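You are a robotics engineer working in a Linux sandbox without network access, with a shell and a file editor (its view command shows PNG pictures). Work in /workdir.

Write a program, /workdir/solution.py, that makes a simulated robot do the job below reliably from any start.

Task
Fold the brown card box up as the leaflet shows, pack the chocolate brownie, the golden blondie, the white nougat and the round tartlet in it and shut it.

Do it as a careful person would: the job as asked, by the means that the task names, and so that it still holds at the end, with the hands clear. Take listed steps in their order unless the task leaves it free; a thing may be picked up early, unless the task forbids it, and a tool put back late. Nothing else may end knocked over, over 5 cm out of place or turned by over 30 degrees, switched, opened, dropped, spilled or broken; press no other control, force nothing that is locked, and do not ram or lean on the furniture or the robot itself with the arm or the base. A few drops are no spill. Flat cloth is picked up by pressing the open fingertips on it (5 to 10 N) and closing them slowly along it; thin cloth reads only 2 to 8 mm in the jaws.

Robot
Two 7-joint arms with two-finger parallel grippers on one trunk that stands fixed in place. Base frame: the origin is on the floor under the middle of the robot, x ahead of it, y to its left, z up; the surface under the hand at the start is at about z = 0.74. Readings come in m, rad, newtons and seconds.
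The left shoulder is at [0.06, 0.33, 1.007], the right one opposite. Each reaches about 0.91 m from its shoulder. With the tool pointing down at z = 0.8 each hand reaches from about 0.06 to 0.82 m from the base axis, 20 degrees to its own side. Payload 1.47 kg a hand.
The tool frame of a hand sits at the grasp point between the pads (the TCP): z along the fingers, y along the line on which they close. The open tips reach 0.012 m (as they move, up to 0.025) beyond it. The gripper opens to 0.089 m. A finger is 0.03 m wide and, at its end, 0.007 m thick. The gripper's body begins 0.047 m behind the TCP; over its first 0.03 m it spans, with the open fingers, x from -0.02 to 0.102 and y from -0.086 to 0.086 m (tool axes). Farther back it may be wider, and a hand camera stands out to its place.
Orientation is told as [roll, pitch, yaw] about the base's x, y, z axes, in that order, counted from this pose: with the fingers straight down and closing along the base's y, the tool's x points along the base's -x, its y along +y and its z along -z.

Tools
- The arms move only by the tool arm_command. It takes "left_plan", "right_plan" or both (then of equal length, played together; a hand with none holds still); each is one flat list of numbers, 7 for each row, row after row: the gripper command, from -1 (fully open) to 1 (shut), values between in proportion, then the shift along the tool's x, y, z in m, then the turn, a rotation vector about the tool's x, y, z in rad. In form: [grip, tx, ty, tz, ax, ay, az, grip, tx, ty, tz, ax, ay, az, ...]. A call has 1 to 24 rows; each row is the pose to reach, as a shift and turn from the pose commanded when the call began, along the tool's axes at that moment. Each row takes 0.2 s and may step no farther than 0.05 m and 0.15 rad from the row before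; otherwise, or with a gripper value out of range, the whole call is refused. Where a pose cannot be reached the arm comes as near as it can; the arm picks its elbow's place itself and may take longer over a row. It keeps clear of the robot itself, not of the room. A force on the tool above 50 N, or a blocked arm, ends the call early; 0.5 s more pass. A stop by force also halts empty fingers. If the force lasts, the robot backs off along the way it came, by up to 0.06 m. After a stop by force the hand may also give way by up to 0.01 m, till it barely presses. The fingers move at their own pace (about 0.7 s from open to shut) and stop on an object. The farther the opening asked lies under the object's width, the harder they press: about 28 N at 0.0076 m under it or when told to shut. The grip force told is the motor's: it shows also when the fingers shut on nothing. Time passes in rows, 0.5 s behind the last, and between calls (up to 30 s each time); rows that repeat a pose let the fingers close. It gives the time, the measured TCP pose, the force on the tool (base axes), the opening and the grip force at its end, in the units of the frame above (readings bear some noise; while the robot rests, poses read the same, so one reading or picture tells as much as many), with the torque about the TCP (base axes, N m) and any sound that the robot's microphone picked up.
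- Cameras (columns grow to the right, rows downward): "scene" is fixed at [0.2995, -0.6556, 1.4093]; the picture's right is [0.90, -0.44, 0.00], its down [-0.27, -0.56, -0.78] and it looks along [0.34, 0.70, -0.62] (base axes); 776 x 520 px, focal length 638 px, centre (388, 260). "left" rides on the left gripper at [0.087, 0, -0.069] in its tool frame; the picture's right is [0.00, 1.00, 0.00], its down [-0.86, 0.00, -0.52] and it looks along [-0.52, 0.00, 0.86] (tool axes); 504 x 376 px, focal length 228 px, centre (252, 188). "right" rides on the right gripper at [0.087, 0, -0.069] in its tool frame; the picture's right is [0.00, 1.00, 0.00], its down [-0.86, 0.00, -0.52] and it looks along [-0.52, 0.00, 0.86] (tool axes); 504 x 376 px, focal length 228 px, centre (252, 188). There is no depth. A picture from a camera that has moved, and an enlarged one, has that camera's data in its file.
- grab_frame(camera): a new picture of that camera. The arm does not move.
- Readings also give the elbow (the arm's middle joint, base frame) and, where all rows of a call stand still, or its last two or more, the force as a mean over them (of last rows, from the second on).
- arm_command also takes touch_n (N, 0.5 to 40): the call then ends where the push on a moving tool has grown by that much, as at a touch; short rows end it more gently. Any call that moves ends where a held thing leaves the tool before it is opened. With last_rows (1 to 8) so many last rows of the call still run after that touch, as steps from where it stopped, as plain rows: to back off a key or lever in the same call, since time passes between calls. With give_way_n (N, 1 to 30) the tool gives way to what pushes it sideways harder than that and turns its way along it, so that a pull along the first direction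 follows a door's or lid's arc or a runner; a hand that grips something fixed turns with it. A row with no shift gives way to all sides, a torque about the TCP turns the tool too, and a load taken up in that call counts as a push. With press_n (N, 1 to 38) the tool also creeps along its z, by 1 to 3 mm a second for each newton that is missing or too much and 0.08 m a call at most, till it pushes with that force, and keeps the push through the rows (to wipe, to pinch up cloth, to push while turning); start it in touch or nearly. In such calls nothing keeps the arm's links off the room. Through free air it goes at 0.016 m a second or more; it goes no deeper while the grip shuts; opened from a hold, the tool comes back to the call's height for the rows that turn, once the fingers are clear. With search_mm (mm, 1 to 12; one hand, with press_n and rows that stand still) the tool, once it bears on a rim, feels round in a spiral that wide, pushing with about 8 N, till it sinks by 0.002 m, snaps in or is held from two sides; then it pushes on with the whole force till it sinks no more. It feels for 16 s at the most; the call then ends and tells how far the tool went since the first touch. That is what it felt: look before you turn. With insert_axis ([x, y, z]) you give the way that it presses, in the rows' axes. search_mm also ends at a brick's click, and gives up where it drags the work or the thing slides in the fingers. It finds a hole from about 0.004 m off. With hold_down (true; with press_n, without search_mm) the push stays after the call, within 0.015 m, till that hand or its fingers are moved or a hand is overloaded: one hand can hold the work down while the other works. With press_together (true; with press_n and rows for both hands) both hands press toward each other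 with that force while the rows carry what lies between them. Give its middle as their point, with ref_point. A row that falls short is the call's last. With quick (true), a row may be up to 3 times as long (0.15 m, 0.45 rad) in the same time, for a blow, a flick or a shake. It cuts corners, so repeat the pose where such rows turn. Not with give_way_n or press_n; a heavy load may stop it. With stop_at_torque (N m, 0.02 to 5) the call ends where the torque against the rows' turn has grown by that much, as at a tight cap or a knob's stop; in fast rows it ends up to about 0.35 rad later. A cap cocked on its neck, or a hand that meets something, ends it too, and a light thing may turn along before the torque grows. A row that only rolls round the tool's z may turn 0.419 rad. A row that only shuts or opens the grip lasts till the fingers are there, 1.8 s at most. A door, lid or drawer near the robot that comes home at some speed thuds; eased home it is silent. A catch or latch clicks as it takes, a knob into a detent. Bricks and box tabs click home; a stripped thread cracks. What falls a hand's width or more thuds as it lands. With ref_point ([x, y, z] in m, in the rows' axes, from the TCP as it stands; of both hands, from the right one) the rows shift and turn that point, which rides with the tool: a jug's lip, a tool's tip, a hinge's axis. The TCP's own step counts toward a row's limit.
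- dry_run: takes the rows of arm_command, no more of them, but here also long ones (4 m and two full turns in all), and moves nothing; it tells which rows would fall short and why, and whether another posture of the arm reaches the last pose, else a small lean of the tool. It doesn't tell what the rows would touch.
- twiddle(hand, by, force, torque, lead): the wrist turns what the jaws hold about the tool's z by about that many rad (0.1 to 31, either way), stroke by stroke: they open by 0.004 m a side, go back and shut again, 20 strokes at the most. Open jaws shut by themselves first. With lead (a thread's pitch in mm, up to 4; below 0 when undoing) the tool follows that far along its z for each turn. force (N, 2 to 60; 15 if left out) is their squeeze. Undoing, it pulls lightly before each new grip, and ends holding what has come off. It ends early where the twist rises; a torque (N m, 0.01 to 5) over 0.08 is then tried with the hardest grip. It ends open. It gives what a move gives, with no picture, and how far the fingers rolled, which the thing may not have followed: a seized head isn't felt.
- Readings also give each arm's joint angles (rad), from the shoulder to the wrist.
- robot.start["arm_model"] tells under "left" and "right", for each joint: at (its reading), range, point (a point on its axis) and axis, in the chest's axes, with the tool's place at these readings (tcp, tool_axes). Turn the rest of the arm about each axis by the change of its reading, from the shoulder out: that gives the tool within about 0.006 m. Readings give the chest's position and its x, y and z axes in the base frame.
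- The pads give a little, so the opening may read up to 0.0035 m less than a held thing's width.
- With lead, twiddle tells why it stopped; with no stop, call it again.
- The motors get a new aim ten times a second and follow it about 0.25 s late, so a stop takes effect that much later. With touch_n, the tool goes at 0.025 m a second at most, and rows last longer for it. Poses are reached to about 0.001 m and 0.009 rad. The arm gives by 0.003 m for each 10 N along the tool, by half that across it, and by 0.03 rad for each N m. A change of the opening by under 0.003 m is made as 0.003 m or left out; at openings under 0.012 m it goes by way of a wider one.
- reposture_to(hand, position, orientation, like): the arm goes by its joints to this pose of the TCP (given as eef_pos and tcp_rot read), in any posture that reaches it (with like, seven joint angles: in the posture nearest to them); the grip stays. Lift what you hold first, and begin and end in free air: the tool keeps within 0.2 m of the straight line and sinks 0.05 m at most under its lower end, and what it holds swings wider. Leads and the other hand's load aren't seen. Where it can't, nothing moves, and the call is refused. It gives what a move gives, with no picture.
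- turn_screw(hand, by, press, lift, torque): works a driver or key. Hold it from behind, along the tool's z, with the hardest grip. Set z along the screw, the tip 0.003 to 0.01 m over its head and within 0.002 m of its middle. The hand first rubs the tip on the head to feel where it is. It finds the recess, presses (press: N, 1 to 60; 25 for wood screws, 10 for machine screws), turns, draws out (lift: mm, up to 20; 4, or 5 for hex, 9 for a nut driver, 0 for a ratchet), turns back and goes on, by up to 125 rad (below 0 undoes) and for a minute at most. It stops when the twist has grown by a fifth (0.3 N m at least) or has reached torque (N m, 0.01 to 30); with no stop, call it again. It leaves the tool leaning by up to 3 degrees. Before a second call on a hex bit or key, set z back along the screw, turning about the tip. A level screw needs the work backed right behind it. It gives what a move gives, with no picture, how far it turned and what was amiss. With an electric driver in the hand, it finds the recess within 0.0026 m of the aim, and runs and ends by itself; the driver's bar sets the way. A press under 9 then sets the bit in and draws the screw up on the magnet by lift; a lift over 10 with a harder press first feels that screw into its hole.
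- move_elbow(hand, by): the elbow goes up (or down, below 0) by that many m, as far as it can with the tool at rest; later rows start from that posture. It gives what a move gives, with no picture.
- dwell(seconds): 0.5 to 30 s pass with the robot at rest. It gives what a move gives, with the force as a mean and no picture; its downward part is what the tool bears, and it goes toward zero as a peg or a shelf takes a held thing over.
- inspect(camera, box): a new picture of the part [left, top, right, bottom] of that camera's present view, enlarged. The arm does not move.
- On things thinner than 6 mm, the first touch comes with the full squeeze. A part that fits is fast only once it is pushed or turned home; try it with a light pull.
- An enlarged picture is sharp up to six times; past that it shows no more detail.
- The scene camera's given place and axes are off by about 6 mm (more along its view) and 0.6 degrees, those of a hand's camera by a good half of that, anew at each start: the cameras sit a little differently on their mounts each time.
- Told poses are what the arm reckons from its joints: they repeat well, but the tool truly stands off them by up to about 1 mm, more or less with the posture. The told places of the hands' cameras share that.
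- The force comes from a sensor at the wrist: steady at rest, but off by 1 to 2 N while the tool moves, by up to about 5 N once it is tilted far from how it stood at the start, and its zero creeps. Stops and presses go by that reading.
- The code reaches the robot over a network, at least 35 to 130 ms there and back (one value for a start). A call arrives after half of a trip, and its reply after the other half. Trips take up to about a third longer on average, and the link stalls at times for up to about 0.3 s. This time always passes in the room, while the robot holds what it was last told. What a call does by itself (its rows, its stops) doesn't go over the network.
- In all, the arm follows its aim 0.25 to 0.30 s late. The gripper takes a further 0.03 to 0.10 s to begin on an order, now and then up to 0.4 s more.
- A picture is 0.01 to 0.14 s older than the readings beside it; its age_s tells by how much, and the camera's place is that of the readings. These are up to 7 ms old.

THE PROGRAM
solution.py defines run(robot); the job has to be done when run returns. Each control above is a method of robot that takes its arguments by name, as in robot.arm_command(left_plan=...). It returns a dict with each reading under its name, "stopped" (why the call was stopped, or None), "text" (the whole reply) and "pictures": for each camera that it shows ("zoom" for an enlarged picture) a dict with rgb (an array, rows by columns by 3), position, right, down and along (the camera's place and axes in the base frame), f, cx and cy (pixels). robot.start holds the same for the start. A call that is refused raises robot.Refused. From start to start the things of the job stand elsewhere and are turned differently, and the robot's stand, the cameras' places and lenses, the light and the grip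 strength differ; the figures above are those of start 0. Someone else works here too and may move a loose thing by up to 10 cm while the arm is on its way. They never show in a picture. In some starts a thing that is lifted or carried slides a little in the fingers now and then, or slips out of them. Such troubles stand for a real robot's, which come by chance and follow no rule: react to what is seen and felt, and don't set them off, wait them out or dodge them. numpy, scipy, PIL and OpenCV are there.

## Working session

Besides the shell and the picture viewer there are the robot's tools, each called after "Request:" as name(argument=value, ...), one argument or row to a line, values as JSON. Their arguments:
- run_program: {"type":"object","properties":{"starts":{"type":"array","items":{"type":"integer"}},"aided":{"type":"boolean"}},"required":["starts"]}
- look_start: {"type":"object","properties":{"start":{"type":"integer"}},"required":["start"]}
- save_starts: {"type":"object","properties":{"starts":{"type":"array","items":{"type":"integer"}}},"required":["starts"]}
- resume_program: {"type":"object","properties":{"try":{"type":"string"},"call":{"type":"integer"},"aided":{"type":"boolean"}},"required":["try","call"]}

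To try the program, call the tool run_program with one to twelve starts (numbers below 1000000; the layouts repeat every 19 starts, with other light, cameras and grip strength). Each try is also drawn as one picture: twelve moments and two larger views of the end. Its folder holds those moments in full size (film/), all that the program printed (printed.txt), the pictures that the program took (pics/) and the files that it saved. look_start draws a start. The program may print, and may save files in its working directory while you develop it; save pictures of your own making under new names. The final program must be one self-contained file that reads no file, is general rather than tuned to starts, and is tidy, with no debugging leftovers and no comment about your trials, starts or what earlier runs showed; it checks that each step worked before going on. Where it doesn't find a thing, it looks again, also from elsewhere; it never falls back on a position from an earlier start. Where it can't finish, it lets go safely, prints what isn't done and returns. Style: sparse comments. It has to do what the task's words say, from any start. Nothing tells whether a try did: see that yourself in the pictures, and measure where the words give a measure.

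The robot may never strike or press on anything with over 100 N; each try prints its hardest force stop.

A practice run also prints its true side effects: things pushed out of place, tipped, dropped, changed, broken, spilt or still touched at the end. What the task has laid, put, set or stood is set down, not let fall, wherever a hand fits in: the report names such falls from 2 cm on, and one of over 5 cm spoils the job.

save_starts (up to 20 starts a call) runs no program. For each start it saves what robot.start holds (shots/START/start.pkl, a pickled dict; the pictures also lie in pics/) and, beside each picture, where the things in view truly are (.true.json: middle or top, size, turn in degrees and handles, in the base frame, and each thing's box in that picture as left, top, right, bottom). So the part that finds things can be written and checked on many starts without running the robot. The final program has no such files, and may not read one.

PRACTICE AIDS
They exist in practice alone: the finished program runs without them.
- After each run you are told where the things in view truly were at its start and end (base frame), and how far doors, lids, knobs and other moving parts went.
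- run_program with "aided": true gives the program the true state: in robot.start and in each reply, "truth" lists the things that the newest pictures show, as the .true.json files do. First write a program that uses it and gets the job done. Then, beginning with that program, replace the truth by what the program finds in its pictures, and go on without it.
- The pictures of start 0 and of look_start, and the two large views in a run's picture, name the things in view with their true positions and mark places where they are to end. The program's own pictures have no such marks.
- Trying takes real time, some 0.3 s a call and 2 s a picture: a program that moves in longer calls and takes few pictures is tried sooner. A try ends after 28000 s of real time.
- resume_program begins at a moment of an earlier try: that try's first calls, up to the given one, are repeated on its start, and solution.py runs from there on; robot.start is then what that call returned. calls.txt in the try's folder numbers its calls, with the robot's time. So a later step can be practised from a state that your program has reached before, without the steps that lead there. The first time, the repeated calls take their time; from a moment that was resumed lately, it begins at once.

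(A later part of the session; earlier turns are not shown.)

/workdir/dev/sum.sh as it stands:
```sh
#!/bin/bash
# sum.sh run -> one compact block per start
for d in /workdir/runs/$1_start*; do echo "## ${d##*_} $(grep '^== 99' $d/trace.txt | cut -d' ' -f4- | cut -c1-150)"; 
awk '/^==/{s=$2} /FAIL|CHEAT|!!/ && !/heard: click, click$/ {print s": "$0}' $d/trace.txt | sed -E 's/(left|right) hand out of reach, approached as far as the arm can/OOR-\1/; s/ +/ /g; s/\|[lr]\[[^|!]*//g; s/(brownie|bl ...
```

Request:
run_program(
  starts=[0,4,8,12],
  aided=true,
)

```text
start 0: the program ran to its end; ended at 653 s after 363 calls; force stops 0; side effects: none; picture: runs/050_start0/film.png
truly, at the start (base frame, m): brown card box middle [0.552, -0.172, 0.741], turned -98.0 degrees; chocolate brownie middle [0.665, 0.176, 0.76], turned 151.0 degrees; brown card box inside top [0.553, -0.172, 0.743], turned -98.0 degrees; golden blondie middle [0.589, 0.224, 0.76], turned 141.0 degrees; white nougat middle [0.617, 0.1, 0.76], turned 144.0 degrees; round tartlet middle [0.541, 0.148, 0.76], turned 147.0 degrees; square board middle [0.603, 0.162, 0.745], turned 147.0 degrees; brown card box inner wall middle [0.403, -0.151, 0.741], turned to 0.0 degrees (shut 90.0, open 0.0); brown card box wall top middle [0.428, -0.154, 0.741], turned to -0.0 degrees (shut 90.0, open 0.0); brown card box left front ear middle [0.466, -0.05, 0.741], turned to -0.0 degrees (shut 90.0, open 0.0); brown card box front wall middle [0.453, -0.158, 0.741], turned to -0.0 degrees (shut 90.0, open 0.0); brown card box right front ear middle [0.436, -0.266, 0.741], turned to -0.0 degrees (shut 90.0, open 0.0); brown card box left side middle [0.567, -0.063, 0.741], turned to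 0.0 degrees (shut 90.0, open 0.0); brown card box right side middle [0.537, -0.28, 0.741], turned to 0.0 degrees (shut 90.0, open 0.0); brown card box left back ear middle [0.664, -0.077, 0.741], turned to 0.0 degrees (shut 90.0, open 0.0); brown card box back wall middle [0.65, -0.185, 0.741], turned to -0.0 degrees (shut 90.0, open 0.0)
truly, at the end (base frame, m): brown card box inside top [0.472, -0.183, 0.743], turned -94.0 degrees; square board middle [0.603, 0.162, 0.745], turned 147.0 degrees; brown card box right side middle [0.464, -0.269, 0.764], turned to 89.6 degrees (shut 90.0, open 0.0); brown card box right lid wing middle [0.467, -0.266, 0.766], turned to 87.6 degrees (shut 90.0, open 0.0); brown card box wall top middle [0.397, -0.178, 0.788], turned to 73.9 degrees (shut 90.0, open 0.0); brown card box lid middle [0.475, -0.183, 0.783], turned to 92.0 degrees (shut 90.0, open 0.0); brown card box inner wall middle [0.401, -0.178, 0.766], turned to 104.8 degrees (shut 90.0, open 0.0); brown card box front wall middle [0.394, -0.177, 0.764], turned to 89.6 degrees (shut 90.0, open 0.0); brown card box lid flap middle [0.404, -0.178, 0.762], turned to 88.4 degrees (shut 90.0, open 0.0); brown card box left side middle [0.477, -0.097, 0.764], turned to 89.6 degrees (shut 90.0, open 0.0); brown card box back wall middle [0.547, -0.189, 0.764], turned to 90.7 degrees (shut 90.0, open 0.0); brown card box left lid wing middle [0.479, -0.101, 0.766], turned to 87.6 degrees (shut 90.0, open 0.0)
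truly, parts that move: brown card box inner wall turns from 90 (shut) to 0 (open) degrees: 0 at the start, 0 to 135.5 on the way, 104.8 at the end; brown card box wall top turns from 90 (shut) to 0 (open) degrees: -0 at the start, -0 to 80.1 on the way, 73.9 at the end; brown card box left front ear turns from 90 (shut) to 0 (open) degrees: -0 at the start, -10.8 to 148.5 on the way, 89.6 at the end; brown card box front wall turns from 90 (shut) to 0 (open) degrees: -0 at the start, -0.1 to 92.3 on the way, 89.6 at the end; brown card box right front ear turns from 90 (shut) to 0 (open) degrees: -0 at the start, -9.7 to 148.3 on the way, 89.6 at the end; brown card box left side turns from 90 (shut) to 0 (open) degrees: 0 at the start, 0 to 139.6 on the way, 89.6 at the end; brown card box right side turns from 90 (shut) to 0 (open) degrees: 0 at the start, 0 to 139 on the way, 89.6 at the end; brown card box left back ear turns from 90 (shut) to 0 (open) degrees: 0 at the start, -10.8 to 161.8 on the way, 95 at the end
t=653 bw=91 fw=90 iw=105 lbe=95 lfe=90 llw=88 ls=90 lid=92 lf=88 rbe=94 rfe=90 rlw=88 rs=90 wt=74 [33, 36, 13] [-35, 35, 13] [31, -23, 13] [-36, -28, 13]

start 4: the program ran to its end; ended at 715 s after 424 calls; force stops 0; side effects: brownie broken; blondie broken; picture: runs/050_start4/film.png
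truly, at the start (base frame, m): brown card box middle [0.55, -0.148, 0.741], turned -176.0 degrees; chocolate brownie middle [0.402, 0.298, 0.76], turned -36.0 degrees; brown card box inside top [0.55, -0.15, 0.743], turned -176.0 degrees; golden blondie middle [0.47, 0.24, 0.76], turned -46.0 degrees; white nougat middle [0.459, 0.367, 0.76], turned -43.0 degrees; round tartlet middle [0.528, 0.309, 0.76], turned -40.0 degrees; brown card box right side middle [0.441, -0.155, 0.741], turned to 0.0 degrees (shut 90.0, open 0.0); brown card box right front ear middle [0.435, -0.054, 0.741], turned to -0.0 degrees (shut 90.0, open 0.0); brown card box front wall middle [0.544, -0.049, 0.741], turned to -0.0 degrees (shut 90.0, open 0.0); brown card box wall top middle [0.542, -0.023, 0.741], turned to -0.0 degrees (shut 90.0, open 0.0); brown card box right back ear middle [0.447, -0.254, 0.741], turned to 0.0 degrees (shut 90.0, open 0.0); brown card box inner wall middle [0.54, 0.002, 0.741], turned to 0.0 degrees (shut 90.0, open 0.0); square board middle [0.465, 0.304, 0.745], turned -40.0 degrees; brown card box back wall middle [0.556, -0.247, 0.741], turned to -0.0 degrees (shut 90.0, open 0.0); brown card box left side middle [0.659, -0.141, 0.741], turned to 0.0 degrees (shut 90.0, open 0.0); brown card box left front ear middle [0.652, -0.04, 0.741], turned to -0.0 degrees (shut 90.0, open 0.0)
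truly, at the end (base frame, m): brown card box inside top [0.472, -0.186, 0.743], turned -96.0 degrees; square board middle [0.467, 0.306, 0.745], turned -40.0 degrees; brown card box right side middle [0.461, -0.272, 0.764], turned to 89.6 degrees (shut 90.0, open 0.0); brown card box right lid wing middle [0.464, -0.268, 0.766], turned to 87.6 degrees (shut 90.0, open 0.0); brown card box lid middle [0.474, -0.186, 0.783], turned to 92.0 degrees (shut 90.0, open 0.0); brown card box wall top middle [0.397, -0.178, 0.787], turned to 75.1 degrees (shut 90.0, open 0.0); brown card box inner wall middle [0.4, -0.178, 0.766], turned to 103.7 degrees (shut 90.0, open 0.0); brown card box front wall middle [0.393, -0.177, 0.764], turned to 89.6 degrees (shut 90.0, open 0.0); brown card box back wall middle [0.546, -0.193, 0.764], turned to 90.6 degrees (shut 90.0, open 0.0); brown card box left side middle [0.479, -0.099, 0.764], turned to 89.6 degrees (shut 90.0, open 0.0); brown card box left lid wing middle [0.481, -0.103, 0.766], turned to 87.6 degrees (shut 90.0, open 0.0); yellow prep bowl middle [0.646, -0.763, 0.764], turned 90.0 degrees
truly, parts that move: brown card box right side turns from 90 (shut) to 0 (open) degrees: 0 at the start, 0 to 141 on the way, 89.6 at the end; brown card box right front ear turns from 90 (shut) to 0 (open) degrees: -0 at the start, -13.7 to 148.6 on the way, 89.6 at the end; brown card box front wall turns from 90 (shut) to 0 (open) degrees: -0 at the start, -0.1 to 92.1 on the way, 89.6 at the end; brown card box wall top turns from 90 (shut) to 0 (open) degrees: -0 at the start, -0.1 to 80.3 on the way, 75.1 at the end; brown card box right back ear turns from 90 (shut) to 0 (open) degrees: 0 at the start, -13.7 to 160.2 on the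 way, 94.3 at the end; brown card box inner wall turns from 90 (shut) to 0 (open) degrees: 0 at the start, 0 to 123.5 on the way, 103.7 at the end; brown card box back wall turns from 90 (shut) to 0 (open) degrees: -0 at the start, -2.1 to 90.7 on the way, 90.6 at the end; brown card box left side turns from 90 (shut) to 0 (open) degrees: 0 at the start, 0 to 138.8 on the way, 89.6 at the end
t=715 bw=91 fw=90 iw=104 lbe=95 lfe=90 llw=88 ls=90 lid=92 lf=88 rbe=94 rfe=90 rlw=88 rs=90 wt=75 [32, 36, 13] [-36, 35, 13] [34, -24, 13] [-35, -30, 13]

start 8: the program ran to its end; ended at 737 s after 406 calls; force stops 0; side effects: none; picture: runs/050_start8/film.png
truly, at the start (base frame, m): brown card box middle [0.484, -0.279, 0.741], turned -8.0 degrees; chocolate brownie middle [0.554, 0.122, 0.76], turned 57.0 degrees; brown card box inside top [0.484, -0.277, 0.743], turned -8.0 degrees; golden blondie middle [0.609, 0.193, 0.76], turned 47.0 degrees; white nougat middle [0.483, 0.176, 0.76], turned 50.0 degrees; round tartlet middle [0.537, 0.248, 0.76], turned 53.0 degrees; brown card box left back ear middle [0.389, -0.166, 0.741], turned to 0.0 degrees (shut 90.0, open 0.0); brown card box left side middle [0.376, -0.264, 0.741], turned to 0.0 degrees (shut 90.0, open 0.0); brown card box back wall middle [0.497, -0.18, 0.741], turned to -0.0 degrees (shut 90.0, open 0.0); brown card box left lid wing middle [0.412, -0.071, 0.741], turned to 0.0 degrees (shut 90.0, open 0.0); brown card box lid middle [0.51, -0.087, 0.741], turned to 0.0 degrees (shut 90.0, open 0.0); brown card box left front ear middle [0.362, -0.365, 0.741], turned to -0.0 degrees (shut 90.0, open 0.0); square board middle [0.546, 0.185, 0.745], turned 53.0 degrees;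 brown card box front wall middle [0.471, -0.377, 0.741], turned to -0.0 degrees (shut 90.0, open 0.0); brown card box right back ear middle [0.605, -0.195, 0.741], turned to 0.0 degrees (shut 90.0, open 0.0); brown card box right side middle [0.592, -0.293, 0.741], turned to 0.0 degrees (shut 90.0, open 0.0)
truly, at the end (base frame, m): brown card box inside top [0.465, -0.187, 0.743], turned -96.0 degrees; square board middle [0.546, 0.185, 0.745], turned 53.0 degrees; brown card box right side middle [0.454, -0.273, 0.764], turned to 89.6 degrees (shut 90.0, open 0.0); brown card box right lid wing middle [0.457, -0.269, 0.766], turned to 87.6 degrees (shut 90.0, open 0.0); brown card box lid middle [0.468, -0.187, 0.783], turned to 92.1 degrees (shut 90.0, open 0.0); brown card box wall top middle [0.39, -0.179, 0.787], turned to 74.6 degrees (shut 90.0, open 0.0); brown card box inner wall middle [0.394, -0.179, 0.766], turned to 104.2 degrees (shut 90.0, open 0.0); brown card box front wall middle [0.387, -0.178, 0.764], turned to 89.6 degrees (shut 90.0, open 0.0); brown card box lid flap middle [0.397, -0.179, 0.762], turned to 88.3 degrees (shut 90.0, open 0.0); brown card box back wall middle [0.539, -0.194, 0.764], turned to 90.6 degrees (shut 90.0, open 0.0); brown card box left side middle [0.472, -0.1, 0.764], turned to 89.6 degrees (shut 90.0, open 0.0); brown card box left lid wing middle [0.474, -0.104, 0.766], turned to 87.6 degrees (shut 90.0, open 0.0)
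truly, parts that move: brown card box left back ear turns from 90 (shut) to 0 (open) degrees: 0 at the start, -10.4 to 160.8 on the way, 94.7 at the end; brown card box left side turns from 90 (shut) to 0 (open) degrees: 0 at the start, 0 to 139.4 on the way, 89.6 at the end; brown card box back wall turns from 90 (shut) to 0 (open) degrees: -0 at the start, -2.1 to 90.7 on the way, 90.6 at the end; brown card box left lid wing turns from 90 (shut) to 0 (open) degrees: 0 at the start, 0 to 98.2 on the way, 87.6 at the end; brown card box lid turns from 90 (shut) to 0 (open) degrees: 0 at the start, -2.5 to 92.1 on the way, 92.1 at the end; brown card box left front ear turns from 90 (shut) to 0 (open) degrees: -0 at the start, -10.4 to 149.6 on the way, 89.6 at the end; brown card box front wall turns from 90 (shut) to 0 (open) degrees: -0 at the start, -0.1 to 91.7 on the way, 89.6 at the end; brown card box right back ear turns from 90 (shut) to 0 (open) degrees: 0 at the start, -14.6 to 161.1 on the way, 95 at the end
t=737 bw=91 fw=90 iw=104 lbe=95 lfe=90 llw=88 ls=90 lid=92 lf=88 rbe=95 rfe=90 rlw=88 rs=90 wt=75 [35, 35, 13] [-33, 38, 13] [35, -22, 13] [-33, -28, 13]

start 12: the program ran to its end; ended at 210 s after 134 calls; force stops 0; side effects: none; picture: runs/050_start12/film.png
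truly, at the start (base frame, m): brown card box middle [0.554, -0.183, 0.741], turned -101.0 degrees; chocolate brownie middle [0.554, 0.062, 0.76], turned -14.0 degrees; brown card box inside top [0.556, -0.184, 0.743], turned -101.0 degrees; golden blondie middle [0.64, 0.035, 0.76], turned -24.0 degrees; white nougat middle [0.582, 0.148, 0.76], turned -21.0 degrees; round tartlet middle [0.668, 0.12, 0.76], turned -18.0 degrees; brown card box wall top middle [0.431, -0.16, 0.741], turned to -0.0 degrees (shut 90.0, open 0.0); brown card box front wall middle [0.456, -0.165, 0.741], turned to -0.0 degrees (shut 90.0, open 0.0); brown card box inner wall middle [0.406, -0.155, 0.741], turned to 0.0 degrees (shut 90.0, open 0.0); brown card box right front ear middle [0.433, -0.271, 0.741], turned to -0.0 degrees (shut 90.0, open 0.0); brown card box left front ear middle [0.475, -0.057, 0.741], turned to -0.0 degrees (shut 90.0, open 0.0); brown card box right side middle [0.533, -0.291, 0.741], turned to 0.0 degrees (shut 90.0, open 0.0); brown card box left side middle [0.575, -0.076, 0.741], turned to 0.0 degrees (shut 90.0, open 0.0); brown card box back wall middle [0.651, -0.202, 0.741], turned to -0.0 degrees (shut 90.0, open 0.0); brown card box right back ear middle [0.63, -0.309, 0.741], turned to 0.0 degrees (shut 90.0, open 0.0); brown card box left back ear middle [0.671, -0.095, 0.741], turned to 0.0 degrees (shut 90.0, open 0.0)
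truly, at the end (base frame, m): brown card box middle [0.509, -0.219, 0.742], turned -100.0 degrees; chocolate brownie middle [0.554, 0.062, 0.76], turned -14.0 degrees; brown card box inside top [0.511, -0.22, 0.743], turned -100.0 degrees; golden blondie middle [0.64, 0.035, 0.76], turned -24.0 degrees; white nougat middle [0.582, 0.148, 0.76], turned -21.0 degrees; round tartlet middle [0.668, 0.12, 0.76], turned -18.0 degrees; brown card box right side middle [0.493, -0.307, 0.764], turned to 82.2 degrees (shut 90.0, open 0.0); brown card box left back ear middle [0.611, -0.165, 0.766], turned to 47.3 degrees (shut 90.0, open 0.0); brown card box right back ear middle [0.591, -0.325, 0.764], turned to 0.1 degrees (shut 90.0, open 0.0); brown card box right front ear middle [0.393, -0.289, 0.764], turned to 0.1 degrees (shut 90.0, open 0.0); brown card box back wall middle [0.607, -0.237, 0.742], turned to -0.0 degrees (shut 90.0, open 0.0); brown card box left side middle [0.525, -0.131, 0.764], turned to 81.9 degrees (shut 90.0, open 0.0); brown card box left lid wing middle [0.72, -0.156, 0.742], turned to 0.0 degrees (shut 90.0, open 0.0); brown card box left front ear middle [0.446, -0.146, 0.768], turned to 86.4 degrees (shut 90.0, open 0.0); brown card box front wall middle [0.411, -0.202, 0.742], turned to 0.0 degrees (shut 90.0, open 0.0); brown card box lid middle [0.699, -0.253, 0.741], turned to 0.0 degrees (shut 90.0, open 0.0)
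truly, parts that move: brown card box wall top turns from 90 (shut) to 0 (open) degrees: -0 at the start, -0 to -0 on the way, -0 at the end; brown card box front wall turns from 90 (shut) to 0 (open) degrees: -0 at the start, -0 to -0 on the way, 0 at the end; brown card box inner wall turns from 90 (shut) to 0 (open) degrees: 0 at the start, 0 to 0 on the way, -0 at the end; brown card box right front ear turns from 90 (shut) to 0 (open) degrees: -0 at the start, -13.5 to 0.1 on the way, 0.1 at the end; brown card box left front ear turns from 90 (shut) to 0 (open) degrees: -0 at the start, -12.3 to 148.8 on the way, 86.4 at the end; brown card box right side turns from 90 (shut) to 0 (open) degrees: 0 at the start, 0 to 140.9 on the way, 82.2 at the end; brown card box left side turns from 90 (shut) to 0 (open) degrees: 0 at the start, 0 to 140.3 on the way, 81.9 at the end; brown card box back wall turns from 90 (shut) to 0 (open) degrees: -0 at the start, -0 to -0 on the way, -0 at the end
Not done: folding the left ears in (an arm does not reach) and what follows it.
t=210 lbe=47 lfe=86 ls=82 rs=82 [-283, -9, 20] [-272, 80, 20] [-373, 4, 20] [-360, 93, 20]
```

```bash
cd /workdir; dev/sum.sh 050 14; awk '/^== 7/,/^== 8/' runs/050_start4/trace.txt | grep -v -E '^STATE|^JOINTS|^==' | cut -c1-170 | head -48
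```

```text
## start0 call 363 t=653 bw=91 fw=90 iw=105 lbe=95 lfe=90 llw=88 ls=90 lid=92 lf=88 rbe=94 rfe=90 rlw=88 rs=90 wt=74 [0.47, -0.183, 0.741] -94.0
2: CHEAT gauge
3: CHEAT gauge
4: CHEAT gauge
5: 157 roll_front:921<front_wall:1216 fw=88 iw=126 ls=88 rs=88 !! stopped in row 3 (left hand): the held thing left the tool; the commanded pose is no
10: 287 pack_bake:1108 !! stopped in row 4 (left hand): the held thing left the tool; the commanded pose is now the 
11: 317 both:1162<wings_in:1166 llw=90 lid=38 rlw=88 !! stopped in row 11 (right hand): the held thing left the tool; the commanded pose is now th
12: 336 tuck_in:1194 lf=97 !! stopped in row 4 (left hand): the held thing left the tool; the commanded pose is now the 
13: CHEAT gauge
## start12 call 134 t=210 lbe=47 lfe=86 ls=82 rs=82 [0.509, -0.219, 0.742] -100.0
2: CHEAT gauge
3: 117 fold_ear:862<fold_ears:875 lbe=46 ls=82 !! OOR-left: row 3 (row 3: the arm is stretched; short by 0.006 m and 0.0 rad)
3: FAIL an arm does not reach
3: 120 withdraw:229 !! OOR-left: row 4 (row 4: the arm is stretched; short by 0.013 m and 0.0 rad)
3: 131 fold_ear:862<fold_ears:875 lbe=47 ls=82 !! OOR-left: row 3 (row 3: the arm is stretched; short by 0.005 m and 0.0 rad)
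3: FAIL an arm does not reach
3: 134 withdraw:229 !! OOR-left: row 4 (row 4: the arm is stretched; short by 0.013 m and 0.0 rad)
## start4 call 424 t=715 bw=91 fw=90 iw=104 lbe=95 lfe=90 llw=88 ls=90 lid=92 lf=88 rbe=94 rfe=90 rlw=88 rs=90 wt=75 [0.47, -0.185, 0.741] -96.0
3: CHEAT gauge
4: CHEAT gauge
5: 200 let_go:780<roll_front:918 fw=89 iw=90 wt=8 !! stopped in row 5 (left hand): the held thing left the tool; the commanded pose is now the 
7: 279 pack_bake:1108 !! stopped in row 4 (left hand): the held thing left the tool; the commanded pose is now the 
7: 281 pack_bake:1108 !! stopped in row 4 (left hand): the held thing left the tool; the commanded pose is now the 
7: 283 pack_bake:1108 !! stopped in row 4 (left hand): the held thing left the tool; the commanded pose is now the 
8: 303 pack_bake:1108 !! stopped in row 4 (left hand): the held thing left the tool; the commanded pose is now the 
8: 305 pack_bake:1108 !! stopped in row 4 (left hand): the held thing left the tool; the commanded pose is now the 
8: 306 pack_bake:1108 !! stopped in row 1 (left hand): the held thing left the tool; the commanded pose is now the 
8: 308 pack_bake:1108 !! stopped in row 4 (left hand): the held thing left the tool; the commanded pose is now the 
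8: 310 pack_bake:1108 !! stopped in row 4 (left hand): the held thing left the tool; the commanded pose is now the 
8: 311 pack_bake:1108 !! stopped in row 1 (left hand): the held thing left the tool; the commanded pose is now the 
9: 330 pack_bake:1108 !! stopped in row 4 (left hand): the held thing left the tool; the commanded pose is now the 
10: 349 pack_bake:1108 !! stopped in row 4 (left hand): the held thing left the tool; the commanded pose is now the 
## start8 call 406 t=737 bw=91 fw=90 iw=104 lbe=95 lfe=90 llw=88 ls=90 lid=92 lf=88 rbe=95 rfe=90 rlw=88 rs=90 wt=75 [0.463, -0.186, 0.741] -96.0
2: CHEAT gauge
3: CHEAT gauge
4: CHEAT gauge
5: 198 roll_front:921<front_wall:1216 fw=86 iw=100 !! stopped in row 2 (left hand): the held thing left the tool; the commanded pose is now the 
11: 359 both:1162<wings_in:1166 llw=88 rlw=87 !! stopped in row 10 (right hand): the held thing left the tool; the commanded pose is now th
12: 378 tuck_in:1194 lf=97 !! stopped in row 5 (left hand): the held thing left the tool; the commanded pose is now the 
13: CHEAT gauge
273 hover_over:1077<reach_round:1094 
275 reach_round:1095<pack_bake:1106 
276 reach_round:1096<pack_bake:1106 
   bottom f0.58 seen 0.5 true 0.5
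278 pack_bake:1108 brownie[0.402,0.3,0.761]-36/0 |l[0,0,1] w44.3 g1.5
279 pack_bake:1108  |l[0,0,1] w42.1 g2.1 !! stopped in row 4 (left hand): the held thing left the tool; the commanded pose is now the 
280 pack_bake:1108  |l[0,0,1] w41.8 g1.4
281 pack_bake:1108  |l[0,0,2] w39.2 g5.9 !! stopped in row 4 (left hand): the held thing left the tool; the commanded pose is now the 
282 pack_bake:1108  |l[0,0,2] w38.2 g2.0
283 pack_bake:1108  |l[0,0,0] w37.1 g1.1 !! stopped in row 4 (left hand): the held thing left the tool; the commanded pose is now the 
284 pack_bake:1108 brownie[0.402,0.298,0.76]-36/0 |l[0,0,1] w34.9 g2.7
285 pack_bake:1108  |l[0,0,1] w32.8 g5.1
286 pack_bake:1111 brownie[0.403,0.299,0.811]-36/0 |l[0,0,0] w32.8 g5.0
287 pack_bake:1114 brownie[0.525,-0.226,0.812]-5/6 |l[0,0,0] w32.8 g4.4
289 pack_bake:1117 brownie[0.525,-0.225,0.801]-5/6 |l[0,0,0] w32.8 g4.4
290 pack_bake:1118 brownie[0.526,-0.226,0.758]-5/6 |l[0,0,0] w32.8 g4.8
291 pack_bake:1119 brownie[0.525,-0.225,0.753]-5/0
292 pack_bake:1120 
293 view_box:651<pack_bake:1121 
294 view_box:651<pack_bake:1121 
295 view_box:651<pack_bake:1121 
   locate view_box:653<pack_bake:1121 off 0.7 err [-0.1  1.7] 0.1 f0.66
   landed [24. 34.] true [33. 31.]
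```

```bash
cd /workdir; ls dev; wc -l dev/a*.py dev/dbg.py; cat dev/b.sh; cat dev/a0.py
```

```text
a0.py
a1.py
a2.py
a3.py
a4.py
a5.py
a6.py
a7.py
b.sh
core.py
d0.py
data.py
dbg.py
ed.py
fake.py
last.sh
mk.sh
mont.py
mounts.pkl
old
ortho.py
p.sh
poses.json
s0.py
s1.py
s2.py
s3.py
s4.py
s5.py
show.py
showi.py
smoke.py
sum.sh
t1.py
t2.py
t3.py
top.py
trk.py
v1.py
  266 dev/a0.py
   78 dev/a1.py
  163 dev/a2.py
   60 dev/a3.py
  196 dev/a4.py
  171 dev/a5.py
  278 dev/a6.py
   51 dev/a7.py
  109 dev/dbg.py
 1372 total
#!/bin/bash
# b.sh [LAST] [run_dir step]  -> debug build; with run_dir+step prints the call to resume from
cd /workdir; cat dev/a[0-7].py dev/dbg.py > solution.py; echo "LAST = ${1:-99}" >> solution.py
if [ -n "$2" ]; then l=$(grep "^STATE {\"i\": $3," runs/$2/trace.txt | cut -c7-); echo "RESUME = [json.loads(r'''$l''')]" >> solution.py; echo "$l" | cut -c1-50; fi
python3 -m py_compile solution.py
"""Fold the card box from its flat blank, pack the four bakes in it and shut it."""
import math
import re
from contextlib import suppress

import cv2
import numpy as np
from scipy.ndimage import maximum_filter1d
from scipy.optimize import least_squares
from scipy.spatial.transform import Rotation as Rot

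X, Y, Z = np.eye(3)
TABLE = 0.74
DOWN = np.diag([-1.0, 1.0, -1.0])
OPEN = 0.0888
HALF_FINGER = 0.015
CAMERA = np.array([0.087, 0, -0.069])
HANDS = ('left', 'right')
SHOULDER = {'left': (0.06, 0.33), 'right': (0.06, -0.33)}
STAY = (None, None, None)


class Failed(Exception):
    pass


# Geometry; all angles are in degrees.

def vec(*a):
    return np.array(a, float)


def norm(a):
    return float(np.linalg.norm(a))


def sin(deg):
    return math.sin(math.radians(deg))


def cos(deg):
    return math.cos(math.radians(deg))


def rot(axis, deg):
    return Rot.from_rotvec(axis / norm(axis) * math.radians(deg)).as_matrix()


def wrap(deg, about=0.0, period=360):
    return (deg - about + period / 2) % period - period / 2 + about


def heading(v):
    return math.degrees(math.atan2(v[1], v[0]))


def toward(deg):
    return vec(cos(deg), sin(deg), 0)


def shares(n):
    return np.arange(1, n + 1) / n


def tip_reach(w):
    """How far the fingertips stand beyond the grasp point at an opening."""
    return float(np.interp(w, [0, 0.02, 0.04, 0.05, 0.06, 0.075, OPEN],
                           [0.0245, 0.0252, 0.0245, 0.0232, 0.0215, 0.0178, 0.0130]))


def upright(camera):
    """Tool axes with the fingers down and the camera toward a heading."""
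    return rot(Z, camera + 180) @ DOWN


def lean_to(direction, deg):
    """The turn that tips the hand's back from the vertical toward a level direction."""
    return rot(np.cross(Z, direction), deg)


def split(R):
    """Tool axes as a lean (rotation vector) and the heading of the camera."""
    axis = np.cross(Z, -R[:, 2])
    lean = axis / max(norm(axis), 1e-9) * math.atan2(norm(axis), -R[2, 2])
    return lean, heading(Rot.from_rotvec(-lean).apply(R[:, 0]))


class Frame:
    def __init__(self, origin, yaw):
        self.put(origin, yaw)

    def put(self, origin, yaw):
        self.o, self.yaw, self.R = np.array(origin, float), yaw, rot(Z, yaw)

    def at(self, p):
        return self.o + np.asarray(p) @ self.R.T

    def local(self, p):
        return (p - self.o) @ self.R

    def pose(self, tip, R, w, pad=None):
        """The hand pose that puts the middle of the tips, or the pad edge of the finger toward `pad`, at `tip`."""
        p = np.asarray(tip, float) - R[:, 2] * tip_reach(w)
        if pad is not None:
            p = p - R[:, 1] * math.copysign(w / 2, R[:, 1] @ pad)
        return self.at(p), self.R @ R, w


def pinned(point, place, yaw, tip=0.0):
    """The frame that has its own `point` at `place`, tipped about its x axis."""
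    F = Frame(place, yaw)
    F.R = F.R @ rot(X, tip)
    F.o = F.at(-point)
    return F


# The arms

class Rig:
    """Both arms, driven by ways: lists of (position, axes, opening) in the base frame, None for no change."""

    def __init__(self, robot):
        self.robot, self.last, self.clicks = robot, robot.start, 0
        self.cmd = {h: [*self.pose(h), self.width(h)] for h in HANDS}
        self.mount = {h: np.zeros(6) for h in HANDS}

    def pose(self, h):
        return np.array(self.last[h + '_eef_pos']), Rot.from_euler('xyz', self.last[h + '_tcp_rot']).as_matrix() @ DOWN

    def force(self, h):
        return np.array(self.last[h + '_ft_force'])

    def width(self, h):
        return self.last[h + '_grip_width']

    def squeeze(self, h):
        return self.last[h + '_grip_force']

    def sync(self, h):
        self.cmd[h][:2] = self.pose(h)

    def rows(self, h, way, step):
        p, R, w = self.cmd[h]
        out = []
        for q, S, v in way:
            q, S, v = p if q is None else q, R if S is None else S, w if v is None else v
            turn = Rot.from_matrix(R.T @ S).as_rotvec()
            for t in shares(max(1, math.ceil(max(norm(q - p) / step, norm(turn) / 0.14) - 1e-6))):
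                out.append((p + (q - p) * t, R @ Rot.from_rotvec(turn * t).as_matrix(), w + (v - w) * t))
            p, R, w = q, S, v
        return out

    def plan(self, h, rows):
        p, R, _ = self.cmd[h]
        return [float(x) for q, S, w in rows
                for x in (np.clip(1 - 2 * w / OPEN, -1, 1), *(R.T @ (q - p)), *Rot.from_matrix(R.T @ S).as_rotvec())]

    def go(self, ways, step=0.04, **options):
        """Play the ways of one or both hands; true if a touch that was asked for ended them."""
        for _ in range(60):
            plans = {h: self.rows(h, way, step) for h, way in ways.items()}
            wide = any(np.trace(self.cmd[h][1].T @ row[1]) < -0.7 for h in plans for row in plans[h][:24])
            n = min(max(map(len, plans.values())), 18 if wide else 24)
            part = {h: (rows + rows[-1:] * n)[:n] for h, rows in plans.items()}
            self.last = self.robot.arm_command(**{h + '_plan': self.plan(h, rows) for h, rows in part.items()}, **options)
            text, why, short = self.last['text'], self.last['stopped'], 0
            self.clicks += sum(line.count('click') for line in text.splitlines() if line.startswith('heard'))
            row = re.search(r'row (\d+)', why or '')
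            n = min(n, int(row.group(1))) if row else n
            for h, rows in part.items():
                self.cmd[h] = list(rows[n - 1])
                if why or h + ' hand out of reach' in text:
                    self.sync(h)
                    short = max(short, norm(self.cmd[h][0] - rows[-1][0]))
            if why and 'left the tool' not in why:
                if 'touch_n' in options:
                    return True
                raise Failed('a hand has run into something')
            if not why and all(len(rows) <= n for rows in plans.values()):
                if short > 0.012:
                    raise Failed('an arm does not reach')
                return False
            ways = {h: rows[n:] or rows[-1:] for h, rows in plans.items()}
        raise Failed('a move does not come to its end')

    def move(self, h, *way, **options):
        return self.go({h: way}, **options)

    def shift(self, h, d, **options):
        return self.move(h, (self.cmd[h][0] + d, None, None), **options)

    def swing(self, h, goal):
        """A straight way to a pose, rolling the way round that the wrist has room for."""
        (p, R, w), (q, S, v) = self.cmd[h], goal
        (lean0, turn0), (lean1, turn1) = split(R), split(S)
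        roll = math.degrees(self.last[h + '_joint angles'][6]) * (1 if h == 'left' else -1)
        turn0 = wrap(turn0, heading(p[:2] - SHOULDER[h]) + roll)
        turn1 = wrap(turn1, heading(q[:2] - SHOULDER[h]))
        return [(p + (q - p) * t, Rot.from_rotvec(lean0 + (lean1 - lean0) * t).as_matrix() @ upright(turn0 + (turn1 - turn0) * t),
                 w + (v - w) * t) for t in shares(max(1, math.ceil(abs(turn1 - turn0) / 40)))]

    def travel(self, **goals):
        self.go({h: self.swing(h, goal) + [STAY] for h, goal in goals.items()})
        for h in goals:
            self.sync(h)

    def settle(self, **goals):
        """Travel through free air and take up the easy posture, out of which the arms wind themselves as they work."""
        self.rise()
        with suppress(Failed):
            self.travel(**goals)
        for h, (p, R, _) in goals.items():
            with suppress(self.robot.Refused):
                self.reposture(h, p, R)

    def rise(self, height=0.2):
        low = [h for h in HANDS if self.pose(h)[0][2] < TABLE + height - 0.01]
        if low:
            with suppress(Failed):
                self.go({h: [(vec(*self.pose(h)[0][:2], TABLE + height), None, None)] for h in low}, step=0.025)

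    def withdraw(self):
        """Let go and back the hands off along their fingers."""
        for h in HANDS:
            self.sync(h)
            p, R, _ = self.cmd[h]
            with suppress(Failed, self.robot.Refused):
                self.move(h, (None, None, min(OPEN, self.width(h) + 0.015)), STAY, STAY, (p - R[:, 2] * 0.06, None, None), step=0.015)
        self.rise()

    def stiffly(self, **goals):
        """Go to poses under load, making up for what the arms give."""
        self.go({h: [goal, STAY] for h, goal in goals.items()}, step=0.006)
        self.go({h: [(2 * p - self.pose(h)[0], None, None)] for h, (p, _, _) in goals.items()}, step=0.006)

    def give(self, h, force):
        """How far the command has to lead the hand for it to push with `force`."""
        r = self.cmd[h][0] - (*SHOULDER[h], 1.007)
        along = r * (r @ force) / (r @ r)
        return 0.00035 * along + 0.0021 * (r @ r) * (force - along)

    def bear(self, h, force, zero, within=2.0):
        """With the hand in touch, bring its push to `force`; gives the push reached."""
        for _ in range(6):
            missing = force - (zero - self.force(h))
            if norm(missing) < within:
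                break
            self.shift(h, 0.9 * self.give(h, missing), step=0.006)
        return zero - self.force(h)

    def wait(self, seconds):
        self.last = self.robot.dwell(seconds=seconds)

    def reposture(self, h, p, R):
        self.last = self.robot.reposture_to(hand=h, position=list(map(float, p)), like=[-0.5, 0.5, 0.8, 1.6, -0.4, 1.3, 0.0],
                                            orientation=Rot.from_matrix(R @ DOWN).as_euler('xyz').tolist())
        self.sync(h)

    def look(self, h):
        return View(self.robot.grab_frame(camera=h)['pictures'][h], self.mount[h], self.width(h))


def looking(target, camera, height, lean=0.0, w=OPEN):
    """A hand pose whose camera stands `height` over `target` and shows it clear of the fingers."""
    R = lean_to(-toward(camera), lean) @ upright(camera)
    return target + height * (Z + toward(camera) * sin(16 - lean)) - R @ CAMERA, R, w
```

```bash
cd /workdir; cat dev/a1.py dev/a2.py
```

```text
# The blank, in the frame of its base: x to the right, y toward the lid.

HALF_X, HALF_Y, EAR_Y, WALL, RIM, CARD = 0.0865, 0.0765, 0.0732, 0.045, 0.0068, 0.003
INNER, LID, LID_X, FLAP = 0.0455, 0.1433, 0.0822, 0.037
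MIDDLE = vec(0, 0.06, 0)
TOE = vec(0, -HALF_Y - CARD / 2, 0)
OUTLINE = np.array([(s * x, y, 0) for s in (-1, 1)
                    for x, y in ((0.08, -0.176), (0.132, -0.131), (0.132, 0.126), (0.12, 0.24), (0.065, 0.302))])

# How a line looks: the contrast of a dark line or, below 0, of a change of shade
SCORE, CUT, CORNER = 0.04, 0.25, -0.08

# name: parent, middle of the crease, way out from it, length, half width
PANELS = {'front': (None, (0, -HALF_Y), -Y, WALL, 0.083),
          'rim': ('front', (0, -HALF_Y - WALL), -Y, RIM, 0.083),
          'inner': ('rim', (0, -HALF_Y - WALL - RIM), -Y, INNER, 0.08),
          'back': (None, (0, HALF_Y), Y, WALL, 0.083),
          'lid': ('back', (0, HALF_Y + WALL), Y, LID, LID_X),
          'tuck': ('lid', (0, HALF_Y + WALL + LID), Y, FLAP, 0.076),
          **{('side', s): (None, (s * HALF_X, 0), s * X, WALL, 0.074) for s in (-1, 1)},
          **{('wing', s): ('lid', (s * LID_X, 0.2), s * X, FLAP, 0.055) for s in (-1, 1)},
          **{('ear', s, e): (('side', s), (s * (HALF_X + WALL / 2), e * EAR_Y), e * Y, 0.055, 0.02)
             for s in (-1, 1) for e in (-1, 1)}}


def unfold(folds):
    """Each panel's crease middle, way out, way along the crease and inward normal."""
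    moved, out = {None: (np.eye(3), np.zeros(3))}, {}
    for name, (parent, middle, way, _, _) in PANELS.items():
        (R, t), hinge, axis = moved[parent], vec(*middle, CARD / 2), np.cross(way, Z)
        S = R @ rot(axis, folds.get(name, 0))
        moved[name] = S, R @ hinge + t - S @ hinge
        out[name] = R @ hinge + t, S @ way, S @ axis, S @ Z
    return out


def strokes(middle, along, half, look):
    n = max(1, round(half / 0.009))
    return [np.r_[middle + along * half * u, along, look] for u in (2 * np.arange(n) + 1) / n - 1]


def edge_lines(folds, name):
    """Strokes on the cut edge that is on top of a side wall or an ear, else on the outside of a panel's crease."""
    panels, (parent, _, _, length, half) = unfold(folds), PANELS[name]
    hinge, way, along, normal = panels[name]
    if name[0] == 'side':
        return strokes(hinge + way * (length - 0.0005), along, half, CUT)
    if name[0] == 'ear':
        return strokes(hinge + way * 0.022 + panels[parent][1] * 0.0195, way, 0.014, CUT)
    corner = normal + (panels[parent][3] if parent else Z)
    return strokes(hinge - corner / norm(corner) * 0.0018, along, half - 0.004, CORNER)


def box_lines(folds):
    """Short strokes (place, direction, look) on the parts whose place is certain."""
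    out = []
    for name, (hinge, way, along, normal) in unfold(folds).items():
        if not folds.get(name) and normal[2] > 0.99 and name not in ('rim', 'inner'):
            line = strokes(hinge + normal * CARD / 2, along, PANELS[name][4] - 0.003, SCORE)
            out += [s for s in line if name != 'front' or not 0.022 < abs(s[0]) < 0.068]
    if 'front' in folds:
        for name in [('side', -1), ('side', 1), 'front', 'rim', 'inner'] + ['back', 'lid'] * ('lid' in folds):
            out += edge_lines(folds, name)
    return np.array(out)


def unhidden(lines, folds, eye):
    """Which strokes no raised panel hides from a point."""
    P, seen = lines[:, :3], np.ones(len(lines), bool)
    for name, (hinge, way, along, normal) in unfold(folds).items():
        if hinge[2] + way[2] * 0.01 > CARD:
            t = (hinge - P) @ normal / ((eye - P) @ normal)
            hit = P + t[:, None] * (eye - P) - hinge
            u, v = hit @ way, hit @ along
            seen &= ~((t > 0) & (t < 1) & (u > -0.001) & (u < PANELS[name][3] - 0.001) & (np.abs(v) < PANELS[name][4]))
    return seen


# Seeing

FINE = 0.0004


class View:
    def __init__(self, picture, mount=np.zeros(6), opening=None):
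        self.f, self.middle = picture['f'], vec(picture['cx'], picture['cy']) - 0.5
        self.told = np.array(picture['position']), np.column_stack([picture[k] for k in ('right', 'down', 'along')])
        self.remount(mount)
        self.colour = np.log(np.asarray(picture['rgb'], 'f4') + 10)
        if opening is not None:
            self.colour[self.fingers(opening)] = np.nan
        self.grey = self.colour.mean(2)

    def remount(self, mount):
        p, R = self.told
        self.p, self.R = p + R @ mount[:3], R @ Rot.from_rotvec(mount[3:]).as_matrix()

    def fingers(self, w):
        mask, axes = np.zeros(self.colour.shape[:2], 'u1'), np.array([(0, 1, 0), (-0.857, 0, -0.515), (-0.515, 0, 0.857)])
        for s in (-1, 1):
            corners = [(x, s * (w / 2 + y), tip_reach(w) + z) for x in (-0.02, 0.02)
                       for y, z in ((-0.004, 0.003), (0.011, 0.003), (0.026, -0.046), (-0.004, -0.075), (0.06, -0.075))]
            q = (corners - CAMERA) @ axes.T
            cv2.fillConvexPoly(mask, cv2.convexHull((q[:, :2] / q[:, 2:] * self.f + self.middle).astype('i4')), 1)
        mask[-25:] = 1
        return mask > 0

    def pixel(self, P):
        q = (P - self.p) @ self.R
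        return q[..., :2] / np.maximum(q[..., 2:], 1e-3) * self.f + self.middle

    def ray(self, uv):
        return np.concatenate([(uv - self.middle) / self.f, np.ones_like(uv[..., :1])], -1) @ self.R.T

    def sample(self, image, P):
        """The image's values at points of the room; NaN where it does not show them."""
        uv = np.clip(self.pixel(P), -9, 9999).astype('f4')
        values = cv2.remap(image, uv.reshape(len(uv), -1, 2), None, cv2.INTER_LINEAR, borderValue=(np.nan,) * 3)
        return values.reshape(uv.shape[:-1] + image.shape[2:])


def grid(middle, half, step, z):
    x, y = (middle[i] + step * np.arange(-round(half / step), round(half / step) + 1) for i in (0, 1))
    return np.stack(np.meshgrid(x, y, [z], indexing='ij'), -1)[:, :, 0]


def blur(image, sigma):
    return cv2.GaussianBlur(image, (2 * math.ceil(2 * sigma) + 1,) * 2, sigma)


def search(view, folds, middle, half, yaws, step=0.003):
    """The place and turn, within `half` of `middle`, at which the most lines of the box show."""
    n, pad, lines = 2 * round(half / step) + 1, round(0.29 / step), box_lines(folds)
    layers = {}
    for z in np.unique(lines[:, 2].round(3)):
        flat = blur(view.sample(blur(view.grey, 0.7), grid(middle, (n // 2 + pad) * step, step, TABLE + z)), 0.8)
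        layers[z] = [np.nan_to_num(cv2.Sobel(flat, -1, i, j)) for i, j in ((0, 1), (1, 0), (0, 2), (1, 1), (2, 0))]
    best = -np.inf, None
    for yaw in yaws:
        F = Frame((*middle[:2], TABLE), yaw)
        total, shown = np.zeros((n, n), 'f4'), {}
        for line in lines[unhidden(lines, folds, F.local(view.p))] if folds else lines:
            z, (a, b, _), look = line[2].round(3), F.R @ line[3:6], line[6]
            key = z, round(abs(line[3]), 1), look
            if key not in shown:
                x, y, xx, xy, yy = layers[z]
                ridge = (b * b - a * a) * (xx - yy) - 4 * a * b * xy if look > 0 else (abs(a * y - b * x) - abs(a * x + b * y)) / 4
                shown[key] = np.clip(ridge / (1.5 * abs(look)), -1, 1).astype('f4')
            i, j = np.round((F.R @ line[:3])[:2] / step).astype(int) + pad
            total += shown[key][i:i + n, j:j + n]
        i, j = np.unravel_index(total.argmax(), total.shape)
        if total[i, j] > best[0]:
            best = total[i, j], Frame(F.o + step * vec(i - n // 2, j - n // 2, 0), yaw)
    return best[1]


def evidence(view, B, lines, folds, gate):
    """The strokes in view, the directions across them, and how well a line shows at each offset up to `gate`."""
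    P, T = B.at(lines[:, :3]), lines[:, 3:6] @ B.R.T
    N = np.cross(T, P - view.p)
    N /= np.linalg.norm(N, axis=1)[:, None]
    k, flank = round(gate / FINE), 11
    u, v = FINE * np.arange(-k - flank - 4, k + flank + 5), np.linspace(-0.008, 0.008, 17)
    profile = view.sample(view.grey, P[:, None, None] + u[:, None, None] * N[:, None, None] + v[:, None] * T[:, None, None]).mean(2)
    smooth = np.lib.stride_tricks.sliding_window_view(profile, 9, 1) @ np.hanning(11)[1:-1] / 5
    at = lambda shift: smooth[:, flank + shift:flank + shift + 2 * k + 1]
    ridge = np.minimum((at(-flank) + at(flank)) / 2 - at(0), 4 * (np.minimum(at(-flank), at(flank)) - at(0)))
    strength = np.where(lines[:, 6:] > 0, ridge, np.abs(at(2) - at(-2))) / np.abs(lines[:, 6:])
    seen, strength = np.isfinite(strength[:, k]) & unhidden(lines, folds, B.local(view.p)), np.nan_to_num(strength)
    peaks = np.tanh(np.maximum(strength, 0)) * (strength == maximum_filter1d(strength, 9))
    spread = np.exp(-0.5 * (np.subtract.outer(*[np.arange(2 * k + 1)] * 2) * FINE / 0.0012) ** 2)
    return lines[seen], N[seen], (peaks[seen, None] * spread).max(2)


def nudged(B, x):
    return Frame(B.o + (x[0], x[1], 0), B.yaw + 300 * x[2])


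def refine(views, B, folds):
    """The frame near B that lays the box's lines on those of the pictures, and how well they fit (1 at most)."""
    lines = box_lines(folds)
    for half in (0.01, 0.002):
        moves = np.stack(np.meshgrid(*[np.linspace(-half, half, 17)] * 3), -1).reshape(-1, 3)
        total, count = -np.sum((moves / 0.006) ** 2, 1), 0
        for view in views:
            L, N, shown = evidence(view, B, lines, folds, 2 * half)
            effect = np.c_[N[:, :2], np.cross(B.at(L[:, :3]) - B.o, N)[:, 2] * math.radians(300)]
            offsets = np.round(moves @ effect.T / FINE).astype(int) + shown.shape[1] // 2
            total, count = total + shown[np.arange(len(L)), np.clip(offsets, 0, shown.shape[1] - 1)].sum(1), count + len(L)
        B = nudged(B, moves[total.argmax()])
    return B, total.max() / max(20, count)


def showing(views, B, folds, names):
    """How well the edges of the named panels show where these folds put them (1 at most)."""
    lines = np.array([line for name in names for line in edge_lines(folds, name)])
    shown = [evidence(view, B, lines, folds, 0.004)[2] for view in views]
    return sum(s[:, s.shape[1] // 2].sum() for s in shown) / max(len(lines), sum(map(len, shown)))


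def gauge(views, B, name, angles, edges=None):
    """Note and give the fold at which a panel's edges show best; 0 if they show at none."""
    fit, angle = max((showing(views, B, {**B.folds, name: a}, edges or [name]), a) for a in angles)
    B.folds[name] = angle if fit > 0.3 else 0
    return B.folds[name]


def matches(view, B, lines):
    """The strokes that show in the picture, and their pixels."""
    L, N, shown = evidence(view, B, lines, {}, 0.004)
    offsets, clear = FINE * (shown.argmax(1) - shown.shape[1] // 2), shown.max(1) > 0.5
    return L[clear], view.pixel(B.at(L[:, :3]) + N * offsets[:, None])[clear]


def misses(view, B, lines, uv):
    N = np.cross(lines[:, 3:6] @ B.R.T, view.ray(uv))
    return np.sum((B.at(lines[:, :3]) - view.p) * N, 1) / np.linalg.norm(N, axis=1)


def fit_mounts(views, B):
    """The blank's frame and how the cameras really sit, from (hand, view) pairs of the flat blank."""
    lines, found = box_lines({}), []
    for h, view in views:
        C, _ = refine([view], search(view, {}, B.o, 0.021, B.yaw + np.arange(-4, 5)), {})
        found.append((h, view, *matches(view, C, lines)))

    def mounts(x):
        return dict(zip(HANDS, x[3:].reshape(2, 6)))

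    def off(x):
        for h, view, _, _ in found:
            view.remount(mounts(x)[h])
        return np.concatenate([misses(view, nudged(B, x), L, uv) for _, view, L, uv in found]
                              + [x[3:] * np.tile(np.repeat((0.15, 0.1), 3), 2)])

    x = least_squares(off, np.zeros(15)).x
    x = least_squares(off, x, loss='cauchy', f_scale=0.001).x
    off(x)
    return nudged(B, x), mounts(x), min(np.mean(np.abs(misses(view, nudged(B, x), L, uv)) < 0.0013) for _, view, L, uv in found)
```

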